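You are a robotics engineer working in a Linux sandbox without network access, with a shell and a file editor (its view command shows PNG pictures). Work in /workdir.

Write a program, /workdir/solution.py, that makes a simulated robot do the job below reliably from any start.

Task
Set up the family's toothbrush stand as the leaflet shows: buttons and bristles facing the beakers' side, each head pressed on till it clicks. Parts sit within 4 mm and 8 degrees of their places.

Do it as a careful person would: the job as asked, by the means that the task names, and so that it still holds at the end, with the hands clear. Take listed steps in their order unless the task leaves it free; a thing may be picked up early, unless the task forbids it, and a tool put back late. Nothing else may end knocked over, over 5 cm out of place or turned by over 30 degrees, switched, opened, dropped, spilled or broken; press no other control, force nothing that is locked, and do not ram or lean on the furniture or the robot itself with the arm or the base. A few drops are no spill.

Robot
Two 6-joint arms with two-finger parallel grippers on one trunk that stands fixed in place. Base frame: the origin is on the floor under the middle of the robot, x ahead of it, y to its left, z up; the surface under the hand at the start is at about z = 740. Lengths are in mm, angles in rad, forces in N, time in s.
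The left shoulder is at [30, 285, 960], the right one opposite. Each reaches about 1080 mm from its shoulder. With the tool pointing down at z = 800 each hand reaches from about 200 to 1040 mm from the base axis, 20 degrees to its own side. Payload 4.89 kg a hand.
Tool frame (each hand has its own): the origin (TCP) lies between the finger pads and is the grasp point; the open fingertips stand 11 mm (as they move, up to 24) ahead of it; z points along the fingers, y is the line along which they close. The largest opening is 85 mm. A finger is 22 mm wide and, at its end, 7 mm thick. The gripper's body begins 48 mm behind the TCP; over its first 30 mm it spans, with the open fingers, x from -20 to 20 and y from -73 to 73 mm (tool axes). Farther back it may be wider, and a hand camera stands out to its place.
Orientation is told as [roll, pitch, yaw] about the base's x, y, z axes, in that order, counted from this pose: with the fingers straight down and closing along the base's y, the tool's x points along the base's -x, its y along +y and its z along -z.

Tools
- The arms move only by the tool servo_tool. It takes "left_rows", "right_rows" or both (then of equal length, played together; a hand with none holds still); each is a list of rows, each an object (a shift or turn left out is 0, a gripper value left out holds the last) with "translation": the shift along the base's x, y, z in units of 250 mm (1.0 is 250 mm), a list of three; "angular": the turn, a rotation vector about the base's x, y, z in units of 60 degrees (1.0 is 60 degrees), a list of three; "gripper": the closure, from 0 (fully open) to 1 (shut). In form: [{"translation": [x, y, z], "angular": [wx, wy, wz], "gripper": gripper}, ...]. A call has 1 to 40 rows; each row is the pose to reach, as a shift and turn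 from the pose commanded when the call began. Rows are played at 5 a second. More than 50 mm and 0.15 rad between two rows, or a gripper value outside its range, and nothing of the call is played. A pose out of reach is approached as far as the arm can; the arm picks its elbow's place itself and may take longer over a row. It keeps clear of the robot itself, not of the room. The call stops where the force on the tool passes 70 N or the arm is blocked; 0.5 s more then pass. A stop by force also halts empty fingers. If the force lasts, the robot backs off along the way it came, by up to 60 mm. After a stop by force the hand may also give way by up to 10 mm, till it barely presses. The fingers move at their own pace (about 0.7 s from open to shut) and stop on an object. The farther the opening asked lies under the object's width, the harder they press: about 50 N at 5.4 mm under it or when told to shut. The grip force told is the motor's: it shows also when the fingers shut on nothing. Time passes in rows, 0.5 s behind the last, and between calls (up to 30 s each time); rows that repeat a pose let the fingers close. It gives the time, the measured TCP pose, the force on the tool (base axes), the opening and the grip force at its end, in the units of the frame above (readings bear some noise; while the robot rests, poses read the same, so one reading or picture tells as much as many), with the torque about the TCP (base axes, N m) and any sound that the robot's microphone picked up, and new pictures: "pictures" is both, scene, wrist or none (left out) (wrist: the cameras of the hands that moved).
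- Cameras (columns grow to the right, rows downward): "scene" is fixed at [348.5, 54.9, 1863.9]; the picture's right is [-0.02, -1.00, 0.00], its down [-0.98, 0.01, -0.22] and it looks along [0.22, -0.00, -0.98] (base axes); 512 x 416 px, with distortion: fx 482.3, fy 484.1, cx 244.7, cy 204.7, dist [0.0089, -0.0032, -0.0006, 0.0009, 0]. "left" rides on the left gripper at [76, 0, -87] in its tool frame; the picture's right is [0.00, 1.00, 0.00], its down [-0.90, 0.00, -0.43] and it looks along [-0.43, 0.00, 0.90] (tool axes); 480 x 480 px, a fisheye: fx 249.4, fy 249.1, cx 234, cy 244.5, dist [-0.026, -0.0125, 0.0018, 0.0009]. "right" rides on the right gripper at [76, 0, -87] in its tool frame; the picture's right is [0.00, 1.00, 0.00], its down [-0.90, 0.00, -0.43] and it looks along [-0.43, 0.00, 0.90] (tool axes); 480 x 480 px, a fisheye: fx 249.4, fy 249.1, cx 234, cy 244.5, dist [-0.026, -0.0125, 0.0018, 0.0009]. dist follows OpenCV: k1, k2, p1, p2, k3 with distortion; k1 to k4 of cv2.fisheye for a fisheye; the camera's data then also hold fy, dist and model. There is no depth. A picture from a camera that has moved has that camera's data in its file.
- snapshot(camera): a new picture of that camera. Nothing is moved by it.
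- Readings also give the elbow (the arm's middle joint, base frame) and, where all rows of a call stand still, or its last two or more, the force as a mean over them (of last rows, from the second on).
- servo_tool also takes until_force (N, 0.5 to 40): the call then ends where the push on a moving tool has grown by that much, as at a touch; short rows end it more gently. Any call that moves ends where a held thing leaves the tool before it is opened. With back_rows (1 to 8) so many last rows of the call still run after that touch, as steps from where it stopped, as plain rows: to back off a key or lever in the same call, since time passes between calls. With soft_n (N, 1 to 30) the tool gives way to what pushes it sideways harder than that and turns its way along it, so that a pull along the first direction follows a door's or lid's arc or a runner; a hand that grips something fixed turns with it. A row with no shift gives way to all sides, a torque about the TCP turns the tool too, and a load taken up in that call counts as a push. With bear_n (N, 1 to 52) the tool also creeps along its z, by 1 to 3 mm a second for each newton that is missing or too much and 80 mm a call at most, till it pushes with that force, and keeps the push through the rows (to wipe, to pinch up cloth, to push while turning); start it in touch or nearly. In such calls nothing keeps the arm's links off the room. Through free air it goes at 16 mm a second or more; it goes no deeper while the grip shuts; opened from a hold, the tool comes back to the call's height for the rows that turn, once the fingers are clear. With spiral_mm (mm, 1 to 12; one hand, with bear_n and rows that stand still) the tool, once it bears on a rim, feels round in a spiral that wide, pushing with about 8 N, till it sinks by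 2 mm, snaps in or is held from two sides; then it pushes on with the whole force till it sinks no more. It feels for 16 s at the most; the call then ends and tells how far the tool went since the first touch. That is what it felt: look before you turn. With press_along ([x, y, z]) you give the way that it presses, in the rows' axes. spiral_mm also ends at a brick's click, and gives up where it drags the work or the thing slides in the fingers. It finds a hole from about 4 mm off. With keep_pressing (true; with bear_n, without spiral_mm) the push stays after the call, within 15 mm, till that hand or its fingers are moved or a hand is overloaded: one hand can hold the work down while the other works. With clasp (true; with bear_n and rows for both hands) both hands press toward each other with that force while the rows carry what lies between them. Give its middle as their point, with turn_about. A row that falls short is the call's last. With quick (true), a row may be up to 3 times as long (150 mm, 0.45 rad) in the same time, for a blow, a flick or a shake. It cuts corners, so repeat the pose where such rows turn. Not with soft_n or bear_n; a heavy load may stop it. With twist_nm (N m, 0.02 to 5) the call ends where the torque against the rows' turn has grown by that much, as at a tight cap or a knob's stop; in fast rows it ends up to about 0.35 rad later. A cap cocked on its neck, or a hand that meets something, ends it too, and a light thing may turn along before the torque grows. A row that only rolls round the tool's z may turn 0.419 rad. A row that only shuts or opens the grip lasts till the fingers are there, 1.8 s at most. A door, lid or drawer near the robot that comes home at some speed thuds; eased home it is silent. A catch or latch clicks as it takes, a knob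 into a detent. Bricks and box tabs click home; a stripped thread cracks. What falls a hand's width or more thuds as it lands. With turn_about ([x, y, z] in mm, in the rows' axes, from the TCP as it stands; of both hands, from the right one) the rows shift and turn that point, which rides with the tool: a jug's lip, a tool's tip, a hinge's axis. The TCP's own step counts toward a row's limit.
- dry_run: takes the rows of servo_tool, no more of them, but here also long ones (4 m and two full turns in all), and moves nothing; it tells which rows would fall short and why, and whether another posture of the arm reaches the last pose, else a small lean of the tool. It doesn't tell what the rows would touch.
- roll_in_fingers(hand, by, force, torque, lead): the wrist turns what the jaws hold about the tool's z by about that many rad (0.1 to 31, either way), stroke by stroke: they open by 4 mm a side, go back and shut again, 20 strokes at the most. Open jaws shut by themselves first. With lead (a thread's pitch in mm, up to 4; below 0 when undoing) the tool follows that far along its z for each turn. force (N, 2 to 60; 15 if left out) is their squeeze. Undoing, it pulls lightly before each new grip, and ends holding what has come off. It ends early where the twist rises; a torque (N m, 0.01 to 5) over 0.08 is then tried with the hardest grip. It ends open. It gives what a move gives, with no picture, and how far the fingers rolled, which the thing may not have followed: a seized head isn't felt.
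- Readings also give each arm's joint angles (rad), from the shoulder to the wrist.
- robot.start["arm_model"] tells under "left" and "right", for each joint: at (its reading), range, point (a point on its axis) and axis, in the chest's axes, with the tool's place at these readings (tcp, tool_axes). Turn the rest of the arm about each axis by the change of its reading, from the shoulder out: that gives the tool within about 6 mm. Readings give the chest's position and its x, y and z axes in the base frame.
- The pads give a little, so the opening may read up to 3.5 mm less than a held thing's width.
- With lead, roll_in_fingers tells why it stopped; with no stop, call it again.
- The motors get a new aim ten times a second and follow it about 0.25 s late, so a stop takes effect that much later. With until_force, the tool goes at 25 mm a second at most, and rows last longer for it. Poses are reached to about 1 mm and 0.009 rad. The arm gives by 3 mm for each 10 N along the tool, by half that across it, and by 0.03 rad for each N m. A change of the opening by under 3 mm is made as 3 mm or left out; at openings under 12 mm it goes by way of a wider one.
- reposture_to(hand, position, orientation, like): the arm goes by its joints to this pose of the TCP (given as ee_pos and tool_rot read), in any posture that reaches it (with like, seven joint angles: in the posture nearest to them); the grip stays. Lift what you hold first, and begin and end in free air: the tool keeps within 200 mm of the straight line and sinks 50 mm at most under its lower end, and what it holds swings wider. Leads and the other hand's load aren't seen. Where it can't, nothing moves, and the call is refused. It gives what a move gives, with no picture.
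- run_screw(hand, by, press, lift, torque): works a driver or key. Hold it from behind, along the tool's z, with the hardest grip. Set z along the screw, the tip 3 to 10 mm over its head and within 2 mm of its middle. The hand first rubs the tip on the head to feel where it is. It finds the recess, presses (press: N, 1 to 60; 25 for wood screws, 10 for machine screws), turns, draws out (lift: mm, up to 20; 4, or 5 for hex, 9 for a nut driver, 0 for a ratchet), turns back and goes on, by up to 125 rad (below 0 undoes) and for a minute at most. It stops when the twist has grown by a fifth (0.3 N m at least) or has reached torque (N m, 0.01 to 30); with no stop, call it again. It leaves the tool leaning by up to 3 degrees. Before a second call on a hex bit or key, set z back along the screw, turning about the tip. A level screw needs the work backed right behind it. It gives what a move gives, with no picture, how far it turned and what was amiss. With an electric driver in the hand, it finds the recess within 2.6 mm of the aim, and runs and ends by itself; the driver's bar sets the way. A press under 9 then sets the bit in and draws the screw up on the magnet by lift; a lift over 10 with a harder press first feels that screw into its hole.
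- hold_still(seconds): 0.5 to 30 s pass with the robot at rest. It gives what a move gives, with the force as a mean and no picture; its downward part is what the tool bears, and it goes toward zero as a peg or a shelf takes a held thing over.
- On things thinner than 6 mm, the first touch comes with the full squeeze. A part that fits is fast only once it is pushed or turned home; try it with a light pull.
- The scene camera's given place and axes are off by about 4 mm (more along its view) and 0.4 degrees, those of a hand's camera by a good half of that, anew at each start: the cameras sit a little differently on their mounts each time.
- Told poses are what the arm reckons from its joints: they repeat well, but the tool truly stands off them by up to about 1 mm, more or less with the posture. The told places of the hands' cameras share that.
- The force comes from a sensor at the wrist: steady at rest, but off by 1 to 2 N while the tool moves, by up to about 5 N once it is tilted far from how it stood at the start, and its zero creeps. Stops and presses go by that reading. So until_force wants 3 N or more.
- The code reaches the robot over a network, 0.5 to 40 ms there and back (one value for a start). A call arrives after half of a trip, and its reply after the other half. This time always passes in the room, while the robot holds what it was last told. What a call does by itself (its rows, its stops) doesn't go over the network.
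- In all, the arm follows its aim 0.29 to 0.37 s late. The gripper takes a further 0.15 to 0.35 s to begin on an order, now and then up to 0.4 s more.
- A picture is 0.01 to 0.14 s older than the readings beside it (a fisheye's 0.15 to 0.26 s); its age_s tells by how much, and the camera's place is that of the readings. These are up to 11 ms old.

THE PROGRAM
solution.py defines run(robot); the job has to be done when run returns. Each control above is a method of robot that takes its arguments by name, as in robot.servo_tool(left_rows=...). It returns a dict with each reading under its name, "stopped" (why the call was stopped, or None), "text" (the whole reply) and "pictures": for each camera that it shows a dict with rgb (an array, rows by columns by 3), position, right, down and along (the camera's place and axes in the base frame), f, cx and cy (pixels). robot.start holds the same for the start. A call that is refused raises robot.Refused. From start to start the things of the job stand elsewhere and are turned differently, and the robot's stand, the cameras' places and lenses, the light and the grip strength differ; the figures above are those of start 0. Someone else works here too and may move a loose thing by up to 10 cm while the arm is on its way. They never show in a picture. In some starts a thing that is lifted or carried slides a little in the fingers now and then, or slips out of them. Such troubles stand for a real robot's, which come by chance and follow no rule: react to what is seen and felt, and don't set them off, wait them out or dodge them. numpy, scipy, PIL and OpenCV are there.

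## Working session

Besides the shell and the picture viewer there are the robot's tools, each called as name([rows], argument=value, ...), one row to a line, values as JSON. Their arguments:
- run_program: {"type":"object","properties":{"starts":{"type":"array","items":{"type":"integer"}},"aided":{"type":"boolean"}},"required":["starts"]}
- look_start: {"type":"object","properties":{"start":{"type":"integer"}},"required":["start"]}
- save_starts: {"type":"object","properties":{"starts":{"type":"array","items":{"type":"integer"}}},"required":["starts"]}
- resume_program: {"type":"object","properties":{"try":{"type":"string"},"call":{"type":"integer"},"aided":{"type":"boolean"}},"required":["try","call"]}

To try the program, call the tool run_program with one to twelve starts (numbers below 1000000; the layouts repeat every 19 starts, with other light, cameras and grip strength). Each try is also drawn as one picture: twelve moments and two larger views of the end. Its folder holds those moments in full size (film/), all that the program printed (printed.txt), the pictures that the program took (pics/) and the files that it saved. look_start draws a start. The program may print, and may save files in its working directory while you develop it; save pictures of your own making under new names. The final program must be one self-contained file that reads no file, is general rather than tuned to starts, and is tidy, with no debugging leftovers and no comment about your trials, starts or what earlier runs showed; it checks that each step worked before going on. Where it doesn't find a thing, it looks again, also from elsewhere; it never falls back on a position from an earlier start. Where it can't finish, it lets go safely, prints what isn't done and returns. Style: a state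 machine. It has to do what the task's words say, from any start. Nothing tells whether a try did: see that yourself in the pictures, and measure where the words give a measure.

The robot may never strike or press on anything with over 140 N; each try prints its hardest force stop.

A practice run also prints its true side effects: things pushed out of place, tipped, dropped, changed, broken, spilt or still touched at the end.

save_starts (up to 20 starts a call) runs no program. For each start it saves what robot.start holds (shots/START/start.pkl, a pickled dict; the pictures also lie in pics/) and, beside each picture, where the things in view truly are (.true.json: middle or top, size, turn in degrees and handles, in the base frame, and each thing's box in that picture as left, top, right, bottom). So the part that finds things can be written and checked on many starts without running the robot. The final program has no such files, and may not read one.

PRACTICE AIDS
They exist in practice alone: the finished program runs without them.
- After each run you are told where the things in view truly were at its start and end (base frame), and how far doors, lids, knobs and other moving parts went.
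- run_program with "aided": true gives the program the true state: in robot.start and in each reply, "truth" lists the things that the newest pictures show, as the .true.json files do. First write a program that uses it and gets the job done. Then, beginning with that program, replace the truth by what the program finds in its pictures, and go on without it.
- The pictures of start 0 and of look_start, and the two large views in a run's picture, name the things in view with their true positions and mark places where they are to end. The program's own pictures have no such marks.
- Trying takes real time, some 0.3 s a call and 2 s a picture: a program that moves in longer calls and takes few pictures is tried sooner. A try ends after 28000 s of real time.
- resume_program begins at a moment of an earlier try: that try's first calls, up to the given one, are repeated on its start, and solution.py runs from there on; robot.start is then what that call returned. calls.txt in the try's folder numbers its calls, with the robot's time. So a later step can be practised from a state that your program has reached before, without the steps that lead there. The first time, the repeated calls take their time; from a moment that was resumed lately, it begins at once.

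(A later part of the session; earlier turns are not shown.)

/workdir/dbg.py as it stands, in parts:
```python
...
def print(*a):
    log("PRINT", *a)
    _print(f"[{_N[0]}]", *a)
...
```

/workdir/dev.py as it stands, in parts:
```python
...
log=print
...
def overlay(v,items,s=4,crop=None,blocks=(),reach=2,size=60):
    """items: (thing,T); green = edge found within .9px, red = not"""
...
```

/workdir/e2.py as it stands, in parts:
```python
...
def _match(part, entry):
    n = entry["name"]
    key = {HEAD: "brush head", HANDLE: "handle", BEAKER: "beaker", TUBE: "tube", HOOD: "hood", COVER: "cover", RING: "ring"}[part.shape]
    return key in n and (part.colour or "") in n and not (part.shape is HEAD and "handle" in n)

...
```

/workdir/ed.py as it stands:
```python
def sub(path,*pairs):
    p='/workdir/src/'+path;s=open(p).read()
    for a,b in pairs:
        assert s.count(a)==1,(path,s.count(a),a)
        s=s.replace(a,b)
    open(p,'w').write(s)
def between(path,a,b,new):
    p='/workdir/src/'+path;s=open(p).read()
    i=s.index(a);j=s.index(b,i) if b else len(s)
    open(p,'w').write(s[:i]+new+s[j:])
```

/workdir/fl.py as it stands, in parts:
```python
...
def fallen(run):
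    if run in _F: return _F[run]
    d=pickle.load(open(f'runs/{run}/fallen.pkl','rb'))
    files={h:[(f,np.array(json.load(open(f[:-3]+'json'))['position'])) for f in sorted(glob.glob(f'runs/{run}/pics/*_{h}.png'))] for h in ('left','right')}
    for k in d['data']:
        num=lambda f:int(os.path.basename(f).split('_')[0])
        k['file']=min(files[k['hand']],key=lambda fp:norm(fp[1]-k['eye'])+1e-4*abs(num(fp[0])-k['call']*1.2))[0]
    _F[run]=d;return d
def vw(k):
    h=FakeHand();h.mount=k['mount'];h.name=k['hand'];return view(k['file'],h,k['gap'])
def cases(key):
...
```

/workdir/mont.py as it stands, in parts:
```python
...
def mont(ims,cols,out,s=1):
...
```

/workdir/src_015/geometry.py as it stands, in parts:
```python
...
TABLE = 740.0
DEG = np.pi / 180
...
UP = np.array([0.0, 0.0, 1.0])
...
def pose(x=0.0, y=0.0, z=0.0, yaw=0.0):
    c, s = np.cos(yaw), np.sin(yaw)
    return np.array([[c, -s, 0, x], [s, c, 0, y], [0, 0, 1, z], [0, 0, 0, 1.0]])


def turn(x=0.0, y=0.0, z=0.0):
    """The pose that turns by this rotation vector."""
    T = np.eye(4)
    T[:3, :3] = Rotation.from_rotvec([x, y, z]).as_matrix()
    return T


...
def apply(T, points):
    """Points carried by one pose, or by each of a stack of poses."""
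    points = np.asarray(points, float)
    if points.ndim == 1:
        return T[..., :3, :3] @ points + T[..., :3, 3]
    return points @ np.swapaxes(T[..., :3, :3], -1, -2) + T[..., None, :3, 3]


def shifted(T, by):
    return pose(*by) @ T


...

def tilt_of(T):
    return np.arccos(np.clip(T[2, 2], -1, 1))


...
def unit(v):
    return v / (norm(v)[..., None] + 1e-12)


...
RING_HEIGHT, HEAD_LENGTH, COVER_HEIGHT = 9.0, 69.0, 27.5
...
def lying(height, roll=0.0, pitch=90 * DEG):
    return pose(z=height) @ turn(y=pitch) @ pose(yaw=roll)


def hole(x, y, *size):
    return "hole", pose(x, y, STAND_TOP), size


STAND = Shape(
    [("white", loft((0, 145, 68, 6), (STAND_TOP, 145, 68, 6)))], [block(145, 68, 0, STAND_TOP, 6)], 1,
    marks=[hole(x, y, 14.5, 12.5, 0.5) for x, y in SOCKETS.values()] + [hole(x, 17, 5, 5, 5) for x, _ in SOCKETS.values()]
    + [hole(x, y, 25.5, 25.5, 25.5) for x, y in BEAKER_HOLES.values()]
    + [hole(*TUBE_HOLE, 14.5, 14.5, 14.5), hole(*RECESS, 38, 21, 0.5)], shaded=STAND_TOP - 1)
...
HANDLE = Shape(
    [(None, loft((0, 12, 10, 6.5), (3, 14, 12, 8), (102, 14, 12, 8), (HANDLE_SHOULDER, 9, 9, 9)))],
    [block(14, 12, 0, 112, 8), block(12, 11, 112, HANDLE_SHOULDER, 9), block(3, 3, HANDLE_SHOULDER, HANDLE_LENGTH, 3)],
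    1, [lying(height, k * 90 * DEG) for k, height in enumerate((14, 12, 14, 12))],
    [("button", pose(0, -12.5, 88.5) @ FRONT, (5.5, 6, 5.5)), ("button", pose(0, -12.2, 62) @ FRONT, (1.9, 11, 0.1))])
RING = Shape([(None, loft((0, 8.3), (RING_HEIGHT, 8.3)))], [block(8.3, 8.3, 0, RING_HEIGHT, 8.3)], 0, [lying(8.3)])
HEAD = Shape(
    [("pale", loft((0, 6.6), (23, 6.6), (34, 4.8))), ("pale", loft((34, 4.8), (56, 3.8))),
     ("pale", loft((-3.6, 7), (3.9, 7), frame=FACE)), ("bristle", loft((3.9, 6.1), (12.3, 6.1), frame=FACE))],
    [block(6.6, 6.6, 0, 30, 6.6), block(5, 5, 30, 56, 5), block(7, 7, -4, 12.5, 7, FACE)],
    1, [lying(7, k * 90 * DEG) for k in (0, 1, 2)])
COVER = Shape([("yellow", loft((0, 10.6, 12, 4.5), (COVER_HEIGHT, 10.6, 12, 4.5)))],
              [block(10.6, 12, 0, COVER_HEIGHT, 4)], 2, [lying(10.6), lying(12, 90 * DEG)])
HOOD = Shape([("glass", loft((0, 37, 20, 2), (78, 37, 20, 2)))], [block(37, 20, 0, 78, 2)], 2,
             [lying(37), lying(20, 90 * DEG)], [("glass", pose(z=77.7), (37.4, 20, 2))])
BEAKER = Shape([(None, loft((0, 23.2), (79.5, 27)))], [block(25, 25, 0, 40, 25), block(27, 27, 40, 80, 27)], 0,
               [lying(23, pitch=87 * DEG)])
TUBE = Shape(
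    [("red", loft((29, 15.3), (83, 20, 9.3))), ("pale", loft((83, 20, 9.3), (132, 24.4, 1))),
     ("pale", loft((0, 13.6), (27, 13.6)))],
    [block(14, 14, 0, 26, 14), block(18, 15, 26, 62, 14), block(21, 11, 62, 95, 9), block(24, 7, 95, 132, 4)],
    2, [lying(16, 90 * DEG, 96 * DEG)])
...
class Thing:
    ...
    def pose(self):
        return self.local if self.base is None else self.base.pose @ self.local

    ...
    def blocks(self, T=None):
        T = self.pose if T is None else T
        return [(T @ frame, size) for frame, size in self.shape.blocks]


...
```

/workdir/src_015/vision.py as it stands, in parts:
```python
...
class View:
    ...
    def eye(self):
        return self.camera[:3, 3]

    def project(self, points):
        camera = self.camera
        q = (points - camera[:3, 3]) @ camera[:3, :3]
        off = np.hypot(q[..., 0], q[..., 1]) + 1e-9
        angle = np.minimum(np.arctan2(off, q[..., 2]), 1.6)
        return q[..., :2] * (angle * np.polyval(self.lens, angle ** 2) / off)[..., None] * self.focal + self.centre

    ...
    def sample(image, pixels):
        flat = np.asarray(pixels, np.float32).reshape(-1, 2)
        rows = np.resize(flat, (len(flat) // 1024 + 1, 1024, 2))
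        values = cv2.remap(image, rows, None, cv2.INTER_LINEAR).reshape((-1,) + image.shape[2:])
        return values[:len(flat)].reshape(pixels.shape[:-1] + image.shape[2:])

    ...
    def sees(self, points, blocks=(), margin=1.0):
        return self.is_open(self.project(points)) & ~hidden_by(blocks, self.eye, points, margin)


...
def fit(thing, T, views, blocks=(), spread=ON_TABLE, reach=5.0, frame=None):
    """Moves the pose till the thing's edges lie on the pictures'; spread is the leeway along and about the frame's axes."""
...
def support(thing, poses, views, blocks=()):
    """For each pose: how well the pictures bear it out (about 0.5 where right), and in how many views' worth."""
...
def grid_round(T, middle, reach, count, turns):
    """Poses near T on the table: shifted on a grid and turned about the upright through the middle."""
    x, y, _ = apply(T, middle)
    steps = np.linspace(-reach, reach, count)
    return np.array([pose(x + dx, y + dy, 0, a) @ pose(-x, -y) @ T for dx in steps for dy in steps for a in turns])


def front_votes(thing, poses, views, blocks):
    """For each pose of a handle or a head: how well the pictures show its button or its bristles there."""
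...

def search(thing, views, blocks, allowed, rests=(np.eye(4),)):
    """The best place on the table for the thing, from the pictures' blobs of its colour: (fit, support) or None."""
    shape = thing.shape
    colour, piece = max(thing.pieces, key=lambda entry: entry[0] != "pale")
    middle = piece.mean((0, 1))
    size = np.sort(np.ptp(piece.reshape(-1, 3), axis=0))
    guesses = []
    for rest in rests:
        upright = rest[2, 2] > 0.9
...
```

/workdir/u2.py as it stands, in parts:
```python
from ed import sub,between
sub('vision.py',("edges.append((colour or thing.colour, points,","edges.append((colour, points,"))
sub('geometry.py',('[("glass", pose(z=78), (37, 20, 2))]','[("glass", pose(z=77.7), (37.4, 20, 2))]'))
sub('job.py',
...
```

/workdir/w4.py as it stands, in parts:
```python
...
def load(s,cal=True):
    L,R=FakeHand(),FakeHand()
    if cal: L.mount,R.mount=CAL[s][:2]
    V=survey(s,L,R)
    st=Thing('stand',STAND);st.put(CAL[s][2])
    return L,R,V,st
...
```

View /workdir/v/a.png

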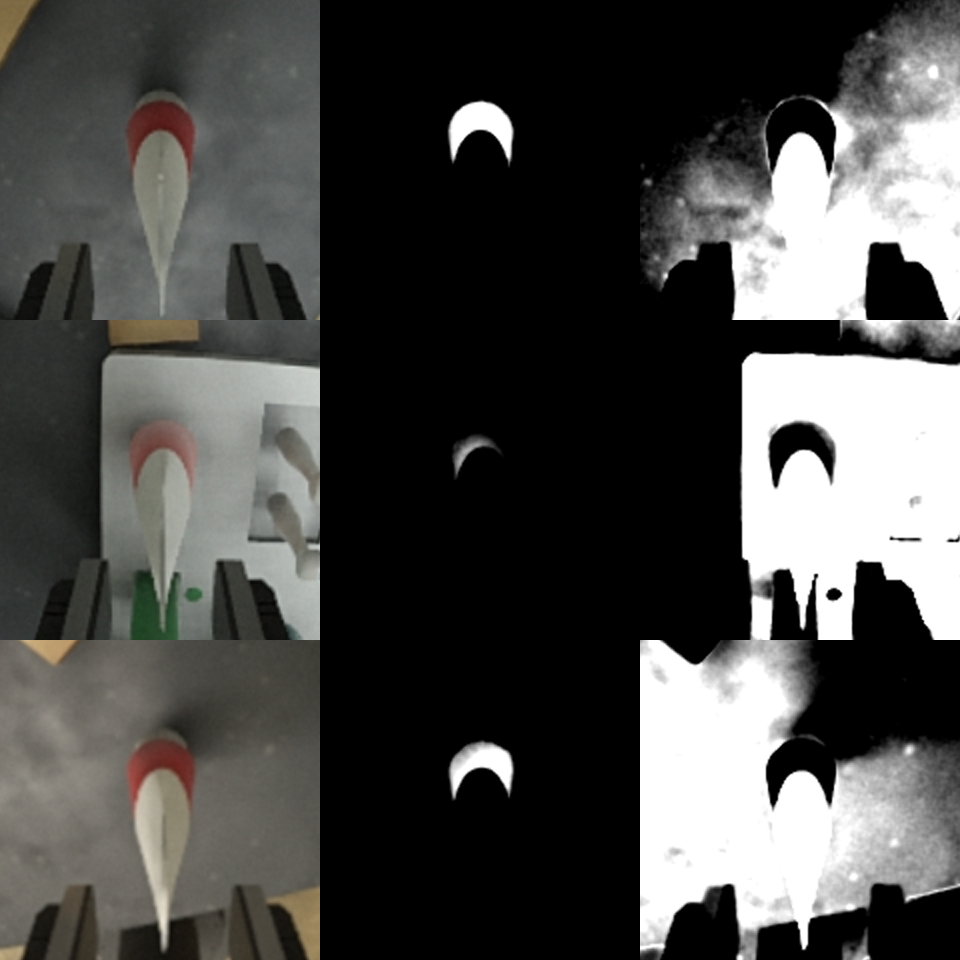

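```bash
cd /workdir && cat ed.py && cat > u4.py <<'E'
from ed import *
sub('geometry.py',
 ('''def hole(x, y''','''def upended(height):
    return lying(height, pitch=np.pi)


def hole(x, y'''),
 ('''    1, [lying(7, k * 90 * DEG) for k in (0, 1, 2)])''',
  '''    1, [lying(6.8), lying(6.8, np.pi), lying(8.6, -90 * DEG, 95 * DEG), lying(6.6, 90 * DEG, 85 * DEG)])'''),
 ('''2, [lying(10.6), lying(12, 90 * DEG)])''','''2, [lying(10.6), lying(12, 90 * DEG), upended(COVER_HEIGHT)])'''),
 ('''[lying(37), lying(20, 90 * DEG)], [("glass"''','''[lying(37), lying(20, 90 * DEG), upended(78)], [("glass"'''),
 ('''[lying(23, pitch=87 * DEG)])''','''[lying(23.2, pitch=87.3 * DEG), upended(79.5)])'''),
)
sub('vision.py',
 ('''def search(thing, views''','''def opening_votes(thing, T, views, blocks):
    """From -1 to 1: how much the pictures show a cover or the hood to be open at its foot rather than at its top."""
    half, t = thing.shape.corners.max(0), np.linspace(-1, 1, 9)
    votes = []
    for view in views:
        cues = []
        for z, outward in ((0, -T[:3, 2]), (half[2], T[:3, 2])):
            facing = unit(view.eye - apply(T, UP * z)) @ outward
            points = apply(T, [[(x, y, z) for s in (1, -1) for a in t
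                                for x, y in ((s * (half[0] - inset), a * (half[1] - 4)), (a * (half[0] - 4), s * (half[1] - inset)))]
                               for inset in ((0.3, 0.9, 1.5, 2.8, 3.5) if thing.shape is COVER else (5, 10, 15))])
            rgb = view.sample(view.rgb, view.project(points)) / view.grey
            if view.sees(points, blocks).mean() < 0.7 or (facing if thing.shape is COVER else abs(facing)) < 0.25:
                cues.append(np.nan)
            elif thing.shape is COVER:      # an open end has a rim that is brighter than the inside
                light = np.log(rgb[..., :2].sum(-1) + 0.05)
                cues.append(np.mean(light[:3].max(0) - light[3:].mean(0)) / 0.1 - 1)
            else:                           # through an open end one wall tints the table, elsewhere two do
                cues.append(np.median(rgb @ [1.5, -0.5, -1]) / 0.06)
        if np.isfinite(cues).any() if thing.shape is COVER else np.isfinite(cues).all():
            votes.append(np.clip(np.subtract(*np.nan_to_num(cues)), -1, 1))
    return np.mean(votes) if votes else 0.0


def lie_of(thing, T, views, blocks, floor):
    """Of all the ways in which a thing found near T can lie on that level, the one that close views bear out best."""
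    shape = thing.shape
    x, y, _ = apply(T, shape.middle)
    options = []
    for rest, quarter in itertools.product([np.eye(4)] + shape.rests, range(4)):
        start = pose(x, y, floor, heading_of(T) + quarter * np.pi / 2) @ shifted(rest, -apply(rest, shape.middle) * [1, 1, 0])
        for reach in (10, 4):
            poses = grid_round(start, shape.middle, reach, 5, np.array([0, -1, 1]) * 1.5 * reach * DEG)
            start = poses[support(thing, poses, views, blocks)[0].argmax()]
        result = fit(thing, start, views, blocks, reach=6)
        merit = result.closeness + support(thing, [result.pose], views, blocks)[0][0] / 3
        if shape in (COVER, HOOD):
            merit += 0.08 * opening_votes(thing, result.pose, views, blocks)
        elif shape in (HANDLE, HEAD):
            merit += 0.1 * np.tanh(front_votes(thing, [result.pose], views, blocks)[0])
        options.append((merit, result))
    options.sort(key=lambda option: -option[0])
    log("  lies", thing.name, [(round(m, 2), round(r.closeness, 2), round(tilt_of(r.pose) / DEG)) for m, r in options[:4]])  # dbg
    best = options[0][1]
    leaning = fit(thing, best.pose, views, blocks, (5, 5, 8, 0.15, 0.15, 0.15), 10)
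    return leaning if leaning.closeness > best.closeness + 0.12 else best


def search(thing, views'''))
sub('geometry.py',('''def tilt_of(T):''','''def heading_of(T):
    """The way that a part's axis points on the table if it lies, or else its turn."""
    return np.arctan2(T[1, 2], T[0, 2]) if abs(T[2, 2]) < 0.7 else np.arctan2(T[1, 0], T[0, 0])


def tilt_of(T):'''))
E
python u4.py && cat > f3.py <<'E'
from fl import *
import dev
dev.log=lambda *a:L.append(a)
KEY=dict(cover=COVER,hood=HOOD,ring=RING,beaker=BEAKER,tube=TUBE,handle=HANDLE);KEY['brush head']=HEAD
rng=np.random.default_rng(0);out={};ims=[]
for key in sys.argv[1:]:
    sh=KEY[key]
    for i,(run,e,ks) in enumerate(cases(key)):
        if not e: continue
        col=e['name'].split()[0] if sh in (RING,HANDLE,BEAKER) else None
        th=Thing(key,sh,col);vs=[vw(k) for k in ks];L=[];c=np.array(e['centre'])
        T=pose(*c+[*rng.normal(0,3,2),0],(e['yaw']+rng.normal(0,6))*DEG)@pose(*-sh.middle)
        d=fallen(run);bl=Thing('',STAND,None,d['stand']).blocks()
        t0=time.time();r=lie_of(th,T,vs,[],TABLE)
        m=apply(r.pose,sh.middle);out[run,e['name'],tuple(e['centre'])]=r.pose
        print(key,i,e['tilt'],round(tilt_of(r.pose)/DEG),(m-c).round(1),f'sh {r.share:.2f} cl {r.closeness:.2f}',[(float(a),float(b),c) for a,b,c in L[0][2][:3]],f'{time.time()-t0:.1f}s')
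        size=int(sh.height*.55+22)
        for v in vs[:2]:
            im=overlay(v,[(th,r.pose)],3,m,size=size,reach=1.5);im=cv2.resize(im,(190,190),interpolation=cv2.INTER_AREA);cv2.putText(im,f'{key} {i}',(4,14),0,.5,(255,255,255));ims.append(im)
old=pickle.load(open('lies.pkl','rb')) if os.path.exists('lies.pkl') else {}
pickle.dump({**old,**out},open('lies.pkl','wb'));mont(ims,8,'v/a.png')
E
python f3.py cover hood ring beaker tube handle "brush head"
```

```text
def sub(path,*pairs):
    p='/workdir/src/'+path;s=open(p).read()
    for a,b in pairs:
        assert s.count(a)==1,(path,s.count(a),a)
        s=s.replace(a,b)
    open(p,'w').write(s)
def between(path,a,b,new):
    p='/workdir/src/'+path;s=open(p).read()
    i=s.index(a);j=s.index(b,i) if b else len(s)
    open(p,'w').write(s[:i]+new+s[j:])
cover 0 90 90 [0.  0.3 0. ] sh 0.96 cl 0.69 [(0.98, 0.69, 90), (0.86, 0.69, 90), (0.63, 0.36, 90)] 0.4s
cover 1 0 0 [ 0.2 -0.1  0.8] sh 0.99 cl 0.75 [(1.04, 0.75, 0), (1.04, 0.75, 0), (0.91, 0.75, 180)] 0.4s
cover 2 90 90 [-0.3 -0.3  0.6] sh 0.93 cl 0.68 [(0.95, 0.68, 90), (0.85, 0.68, 90), (0.67, 0.45, 90)] 0.4s
cover 3 90 90 [0.5 0.6 0. ] sh 0.84 cl 0.60 [(0.89, 0.6, 90), (0.74, 0.6, 90), (0.61, 0.29, 0)] 0.4s
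cover 4 90 89 [-0.4  0.5  1.9] sh 0.89 cl 0.67 [(0.8, 0.51, 90), (0.77, 0.5, 90), (0.66, 0.36, 0)] 0.4s
cover 5 0 0 [-0.7 -0.7  0.8] sh 0.70 cl 0.51 [(0.8, 0.51, 0), (0.79, 0.5, 0), (0.66, 0.51, 180)] 0.4s
cover 6 90 90 [1.2 0.7 0.6] sh 0.91 cl 0.67 [(0.97, 0.67, 90), (0.82, 0.67, 90), (0.76, 0.52, 90)] 0.4s
cover 7 90 90 [ 0.5 -0.4  1.7] sh 0.90 cl 0.59 [(0.77, 0.47, 90), (0.69, 0.42, 90), (0.65, 0.37, 0)] 0.4s
cover 8 90 90 [ 0.4 -0.2  0.6] sh 0.90 cl 0.64 [(0.94, 0.64, 90), (0.79, 0.65, 90), (0.78, 0.46, 0)] 0.3s
cover 9 90 90 [0.8 0.9 0.6] sh 0.60 cl 0.46 [(0.76, 0.46, 90), (0.67, 0.34, 0), (0.66, 0.34, 0)] 0.4s
cover 10 90 90 [ 0.1 -0.2  0.6] sh 0.95 cl 0.74 [(1.02, 0.74, 90), (0.93, 0.74, 90), (0.65, 0.39, 90)] 0.4s
cover 11 180 180 [ 0.4 -0.7  0.8] sh 0.99 cl 0.84 [(1.2, 0.84, 180), (1.2, 0.83, 180), (1.03, 0.83, 0)] 0.4s
cover 12 90 90 [-0.8  0.7  0. ] sh 0.92 cl 0.69 [(0.98, 0.69, 90), (0.84, 0.69, 90), (0.76, 0.44, 90)] 0.4s
cover 13 90 90 [-0.   0.2  0. ] sh 0.94 cl 0.68 [(0.98, 0.68, 90), (0.83, 0.68, 90), (0.75, 0.5, 90)] 0.4s
cover 14 90 90 [-0.4  0.6  0.6] sh 0.79 cl 0.60 [(0.85, 0.6, 90), (0.75, 0.6, 90), (0.64, 0.44, 90)] 0.4s
hood 0 0 0 [ 0.1  0.1 -0. ] sh 0.84 cl 0.63 [(0.93, 0.63, 0), (0.92, 0.63, 0), (0.86, 0.68, 180)] 0.7s
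hood 1 90 90 [-0.  -0.2  0. ] sh 0.75 cl 0.50 [(0.78, 0.5, 90), (0.65, 0.54, 90), (0.61, 0.37, 90)] 0.7s
hood 2 90 90 [ 1.5 -0.4  0. ] sh 0.75 cl 0.51 [(0.73, 0.51, 90), (0.62, 0.53, 90), (0.59, 0.38, 90)] 0.8s
hood 3 90 90 [ 0.3 -1.2 -0. ] sh 0.84 cl 0.59 [(0.87, 0.59, 90), (0.71, 0.59, 90), (0.6, 0.39, 90)] 0.7s
hood 4 78 101 [ 0.2 -0.3  0.1] sh 0.91 cl 0.68 [(0.45, 0.29, 90), (0.44, 0.22, 180), (0.43, 0.22, 180)] 0.7s
ring 0 180 0 [0.1 0.2 0.5] sh 0.97 cl 0.77 [(1.08, 0.77, 0), (1.07, 0.77, 0), (1.07, 0.76, 0)] 0.2s
ring 1 180 0 [ 0.2 -0.4  0.5] sh 0.75 cl 0.62 [(0.86, 0.62, 0), (0.85, 0.62, 0), (0.84, 0.61, 0)] 0.2s
ring 2 180 0 [-0.7 -0.4  0.5] sh 0.78 cl 0.57 [(0.86, 0.57, 0), (0.82, 0.52, 0), (0.81, 0.53, 0)] 0.2s
ring 3 180 1 [0.3 0.3 1.4] sh 0.97 cl 0.73 [(0.89, 0.59, 0), (0.88, 0.59, 0), (0.86, 0.57, 0)] 0.2s
ring 4 90 90 [ 0.8 -0.2  0.3] sh 0.84 cl 0.56 [(0.83, 0.56, 90), (0.83, 0.56, 90), (0.63, 0.4, 90)] 0.2s
ring 5 180 97 [0.1 0.4 1.9] sh 0.71 cl 0.47 [(0.41, 0.3, 90), (0.41, 0.34, 90), (0.41, 0.31, 90)] 0.2s
ring 6 90 90 [0.9 1.2 0.3] sh 0.74 cl 0.57 [(0.81, 0.57, 90), (0.79, 0.55, 90), (0.71, 0.48, 90)] 0.2s
ring 7 180 0 [0.4 2.6 0.5] sh 0.65 cl 0.44 [(0.71, 0.44, 0), (0.71, 0.42, 0), (0.68, 0.4, 0)] 0.2s
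ring 8 180 0 [-0.5 -0.3  0.5] sh 1.00 cl 0.73 [(1.02, 0.73, 0), (1.0, 0.72, 0), (1.0, 0.72, 0)] 0.2s
ring 9 180 0 [ 0.8 -0.4  0.5] sh 0.98 cl 0.76 [(1.06, 0.76, 0), (1.06, 0.75, 0), (1.05, 0.75, 0)] 0.2s
ring 10 90 90 [0.6 0.  0.3] sh 0.94 cl 0.69 [(0.95, 0.69, 90), (0.94, 0.68, 90), (0.71, 0.46, 90)] 0.2s
ring 11 90 90 [ 0.5 -0.3  0.3] sh 0.90 cl 0.63 [(0.89, 0.63, 90), (0.89, 0.64, 90), (0.79, 0.54, 90)] 0.2s
ring 12 90 90 [-0.7 -0.3  0.3] sh 0.95 cl 0.64 [(0.89, 0.64, 90), (0.89, 0.63, 90), (0.84, 0.58, 90)] 0.2s
beaker 0 87 87 [ 0.6 -0.3  0.8] sh 0.90 cl 0.74 [(0.57, 0.42, 87), (0.31, 0.15, 87), (0.26, 0.14, 0)] 0.4s
beaker 1 0 0 [ 0.2  0.4 -0.2] sh 0.83 cl 0.64 [(0.82, 0.64, 0), (0.82, 0.64, 0), (0.82, 0.63, 0)] 0.4s
beaker 2 87 87 [-0.7 -0.1  0.3] sh 0.86 cl 0.60 [(0.51, 0.35, 87), (0.33, 0.17, 87), (0.3, 0.15, 180)] 0.4s
beaker 3 87 87 [ 0.8 -0.2  0.1] sh 0.82 cl 0.58 [(0.73, 0.58, 87), (0.49, 0.34, 87), (0.2, 0.09, 180)] 0.4s
beaker 4 87 85 [ 0.7  1.  -0.3] sh 0.61 cl 0.41 [(0.41, 0.26, 87), (0.31, 0.2, 180), (0.31, 0.2, 180)] 0.4s
beaker 5 0 0 [ 0.9  0.3 -0.2] sh 0.67 cl 0.46 [(0.63, 0.46, 0), (0.62, 0.45, 0), (0.62, 0.45, 0)] 0.4s
beaker 6 87 87 [0.6 0.4 0.1] sh 0.95 cl 0.76 [(0.9, 0.76, 87), (0.46, 0.31, 87), (0.22, 0.12, 180)] 0.3s
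beaker 7 87 87 [-0.2 -1.7  0.4] sh 0.91 cl 0.67 [(0.57, 0.41, 87), (0.41, 0.26, 87), (0.3, 0.19, 180)] 0.4s
beaker 8 88 88 [ 0.4  0.4 -0.5] sh 0.85 cl 0.63 [(0.51, 0.35, 87), (0.36, 0.21, 87), (0.24, 0.13, 180)] 0.4s
tube 0 96 96 [0.1 0.1 0.6] sh 0.76 cl 0.55 [(0.49, 0.35, 96), (0.33, 0.22, 96), (0.23, 0.15, 96)] 0.6s
tube 1 89 96 [-3.1  2.2 -6.9] sh 0.38 cl 0.27 [(0.4, 0.27, 96), (0.35, 0.24, 96), (0.25, 0.22, 0)] 0.6s
tube 2 96 96 [ 0.2 -0.1 -0.3] sh 0.86 cl 0.63 [(0.56, 0.41, 96), (0.29, 0.18, 96), (0.18, 0.13, 0)] 0.6s
tube 3 96 96 [-0.1  0.2  1. ] sh 0.79 cl 0.62 [(0.49, 0.34, 96), (0.26, 0.16, 96), (0.14, 0.1, 96)] 0.6s
handle 0 90 90 [ -6.  -13.6   0.6] sh 0.99 cl 0.80 [(0.84, 0.64, 90), (0.68, 0.48, 90), (0.62, 0.44, 90)] 0.9s
handle 1 90 90 [-13.8   4.2   0.4] sh 0.95 cl 0.71 [(0.71, 0.54, 90), (0.6, 0.33, 90), (0.59, 0.41, 90)] 0.9s
handle 2 90 91 [ -1.9 -14.2   0.6] sh 0.82 cl 0.56 [(0.45, 0.26, 90), (0.44, 0.26, 90), (0.39, 0.19, 90)] 0.9s
handle 3 90 90 [-12.7  -5.6   0. ] sh 0.71 cl 0.50 [(0.78, 0.5, 90), (0.71, 0.53, 90), (0.62, 0.35, 90)] 0.9s
handle 4 90 90 [-3.3 15.3  0. ] sh 0.52 cl 0.37 [(0.56, 0.37, 90), (0.53, 0.33, 90), (0.48, 0.26, 90)] 1.0s
handle 5 90 90 [ 9.6 -9.4  0. ] sh 0.69 cl 0.45 [(0.63, 0.45, 90), (0.58, 0.4, 90), (0.54, 0.32, 90)] 0.9s
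handle 6 90 91 [  0.4 -14.6   0.8] sh 0.76 cl 0.52 [(0.5, 0.37, 90), (0.49, 0.36, 90), (0.47, 0.32, 90)] 0.8s
handle 7 90 90 [ 3.1 15.5  0. ] sh 0.92 cl 0.65 [(0.83, 0.65, 90), (0.65, 0.47, 90), (0.6, 0.43, 90)] 0.8s
handle 8 90 90 [12.1 -5.3  0. ] sh 0.80 cl 0.59 [(0.79, 0.59, 90), (0.64, 0.44, 90), (0.61, 0.43, 90)] 0.8s
handle 9 82 90 [  6.4   1.4 -12. ] sh 0.46 cl 0.33 [(0.41, 0.33, 90), (0.36, 0.29, 90), (0.35, 0.27, 90)] 0.8s
handle 10 73 90 [-12.6   1.4 -22. ] sh 0.44 cl 0.31 [(0.43, 0.31, 90), (0.4, 0.28, 90), (0.39, 0.29, 90)] 0.8s
handle 11 90 90 [-10.5  -9.8   0. ] sh 0.92 cl 0.74 [(1.01, 0.74, 90), (0.9, 0.71, 90), (0.7, 0.49, 90)] 0.8s
handle 12 90 91 [  4.  -14.    0.3] sh 0.94 cl 0.67 [(0.71, 0.55, 90), (0.7, 0.54, 90), (0.59, 0.42, 90)] 0.8s
handle 13 90 90 [10.2 10.4  0.2] sh 0.93 cl 0.66 [(0.72, 0.49, 90), (0.66, 0.48, 90), (0.63, 0.4, 90)] 0.8s
brush head 0 90 90 [-3.3 -0.2 -0.2] sh 0.75 cl 0.55 [(0.81, 0.55, 90), (0.66, 0.45, 95), (0.65, 0.48, 85)] 1.2s
brush head 1 90 90 [ 0.   3.1 -0.2] sh 0.81 cl 0.54 [(0.8, 0.54, 90), (0.68, 0.47, 95), (0.59, 0.4, 85)] 1.2s
brush head 2 90 90 [ 2.9  0.6 -0.2] sh 0.75 cl 0.51 [(0.79, 0.51, 90), (0.62, 0.43, 85), (0.57, 0.35, 95)] 1.2s
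brush head 3 95 93 [ 0.2 -0.4 -1.8] sh 0.79 cl 0.56 [(0.72, 0.43, 95), (0.64, 0.42, 85), (0.6, 0.41, 90)] 1.2s
brush head 4 95 95 [-0.1  3.2 -3.4] sh 0.36 cl 0.26 [(0.44, 0.26, 95), (0.42, 0.28, 90), (0.39, 0.28, 85)] 1.2s
brush head 5 90 95 [ 0.4  1.6 -1.4] sh 0.58 cl 0.43 [(0.66, 0.43, 95), (0.62, 0.36, 90), (0.6, 0.39, 85)] 1.2s
brush head 7 90 90 [-1.1 -3.2 -0.2] sh 0.85 cl 0.56 [(0.83, 0.56, 90), (0.67, 0.47, 85), (0.66, 0.45, 95)] 1.3s
brush head 8 95 94 [-0.2  0.  -1.5] sh 0.82 cl 0.61 [(0.7, 0.41, 95), (0.67, 0.45, 85), (0.61, 0.41, 90)] 1.2s
brush head 9 95 94 [ 0.4 -0.1 -1.3] sh 0.87 cl 0.63 [(0.67, 0.39, 95), (0.64, 0.44, 85), (0.58, 0.38, 90)] 1.2s
```

```bash
cd /workdir && cat > u5.py <<'E'
from ed import *
between('vision.py','def lie_of(','def search(','''def lie_of(thing, T, views, blocks, floor):
    """Of all the ways in which a thing found near T can lie on that level, the one that close views bear out best."""
    shape = thing.shape

    def rated(start, spread, penalty):
        result = fit(thing, fit(thing, start, views, blocks, spread, 10).pose, views, blocks, spread, 3)
        merit = result.closeness + support(thing, [result.pose], views, blocks)[0][0] / 3 - penalty
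        if shape in (COVER, HOOD):
            merit += 0.08 * opening_votes(thing, result.pose, views, blocks)
        elif shape in (HANDLE, HEAD):
            merit += 0.15 * np.tanh(front_votes(thing, [result.pose], views, blocks)[0])
        return merit, result

    x, y, _ = apply(T, shape.middle)
    options = []
    for rest, quarter in itertools.product([np.eye(4)] + shape.rests, range(4)):
        start = pose(x, y, floor, heading_of(T) + quarter * np.pi / 2) @ shifted(rest, -apply(rest, shape.middle) * [1, 1, 0])
        for reach in (10, 4):
            poses = grid_round(start, shape.middle, reach, 5, np.array([0, -1, 1]) * 1.5 * reach * DEG)
            start = poses[support(thing, poses, views, blocks)[0].argmax()]
        options.append(rated(start, (8, 8, 0.1, 1e-3, 1e-3, 0.3), 0))
    options.sort(key=lambda option: -option[0])
    options += [rated(result.pose, (5, 5, 8, 0.15, 0.15, 0.15), 0.12) for _, result in options[:6]]     # propped up
    options.sort(key=lambda option: -option[0])
    log("  lies", thing.name, [(round(m, 2), round(r.closeness, 2), round(tilt_of(r.pose) / DEG)) for m, r in options[:4]])  # dbg
    return options[0][1]


''')
E
python u5.py; sed -i 's/T=pose(\*c+/if sh is HANDLE: c=apply(pickle.load(open("lies.pkl","rb"))[run,e["name"],tuple(e["centre"])],sh.middle)*[1,1,0]+UP*c[2]\n        T=pose(*c+/; s/\[\],TABLE)/[],TABLE+14*(sh is RING and c[2]>755))/' f3.py; python f3.py cover hood ring beaker handle | awk '{d=$3-$4; if(d<0)d=-d; if((d>2&&d<178)||$0~/sh 0.[0-6]/)print}'; python f3.py tube "brush head"
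```

```text
cover 9 90 90 [0.9 0.9 0.9] sh 0.62 cl 0.46 [(0.75, 0.46, 90), (0.66, 0.33, 0), (0.65, 0.33, 0)] 0.8s
hood 4 78 101 [ 0.2 -0.4  0.1] sh 0.92 cl 0.69 [(0.77, 0.69, 101), (0.6, 0.63, 78), (0.48, 0.26, 180)] 1.6s
ring 7 180 0 [0.3 1.7 0.8] sh 0.59 cl 0.41 [(0.7, 0.41, 0), (0.67, 0.37, 0), (0.66, 0.37, 0)] 0.4s
beaker 4 87 87 [ 1.   1.4 -0.1] sh 0.54 cl 0.41 [(0.55, 0.41, 87), (0.44, 0.43, 84), (0.36, 0.35, 102)] 1.0s
beaker 5 0 0 [ 0.9  0.3 -0.1] sh 0.68 cl 0.46 [(0.63, 0.46, 0), (0.63, 0.46, 0), (0.63, 0.45, 0)] 1.0s
tube 0 96 96 [0.1 0.2 0.6] sh 0.75 cl 0.55 [(0.59, 0.55, 96), (0.55, 0.41, 96), (0.33, 0.22, 96)] 1.5s
tube 1 89 89 [-0.5  1.1  1.5] sh 0.53 cl 0.40 [(0.43, 0.4, 89), (0.42, 0.29, 96), (0.33, 0.23, 96)] 1.4s
tube 2 96 97 [ 0.2 -0.1 -0.3] sh 0.85 cl 0.63 [(0.67, 0.63, 97), (0.59, 0.44, 96), (0.33, 0.21, 96)] 1.5s
tube 3 96 96 [-0.1  0.2  1. ] sh 0.79 cl 0.62 [(0.66, 0.62, 96), (0.54, 0.39, 96), (0.28, 0.18, 96)] 1.5s
brush head 0 90 90 [-3.3 -0.2  0.7] sh 0.89 cl 0.65 [(0.96, 0.65, 90), (0.86, 0.67, 91), (0.86, 0.67, 91)] 2.8s
brush head 1 90 90 [-0.2  3.4  0.8] sh 0.84 cl 0.66 [(0.98, 0.66, 90), (0.82, 0.61, 91), (0.81, 0.61, 91)] 2.8s
brush head 2 90 90 [2.7 0.6 0.6] sh 0.84 cl 0.59 [(0.92, 0.59, 90), (0.81, 0.6, 91), (0.73, 0.53, 91)] 2.8s
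brush head 3 95 95 [ 0.2 -0.5 -2.5] sh 0.74 cl 0.53 [(0.88, 0.53, 95), (0.81, 0.56, 93), (0.7, 0.43, 85)] 2.9s
brush head 4 95 95 [-0.1  3.1 -3.3] sh 0.38 cl 0.28 [(0.51, 0.28, 95), (0.48, 0.39, 95), (0.43, 0.29, 85)] 2.7s
brush head 5 90 90 [-0.8  3.7  1.1] sh 0.62 cl 0.46 [(0.8, 0.46, 90), (0.72, 0.5, 90), (0.72, 0.5, 90)] 2.7s
brush head 7 90 90 [-1.1 -3.2  0.5] sh 0.92 cl 0.67 [(0.99, 0.67, 90), (0.88, 0.67, 91), (0.76, 0.62, 90)] 2.9s
brush head 8 95 95 [-0.1  0.  -2.2] sh 0.78 cl 0.56 [(0.91, 0.56, 95), (0.85, 0.61, 94), (0.71, 0.45, 85)] 2.8s
brush head 9 95 95 [ 0.4 -0.1 -2. ] sh 0.79 cl 0.57 [(0.92, 0.57, 95), (0.86, 0.64, 94), (0.69, 0.44, 85)] 2.8s
```

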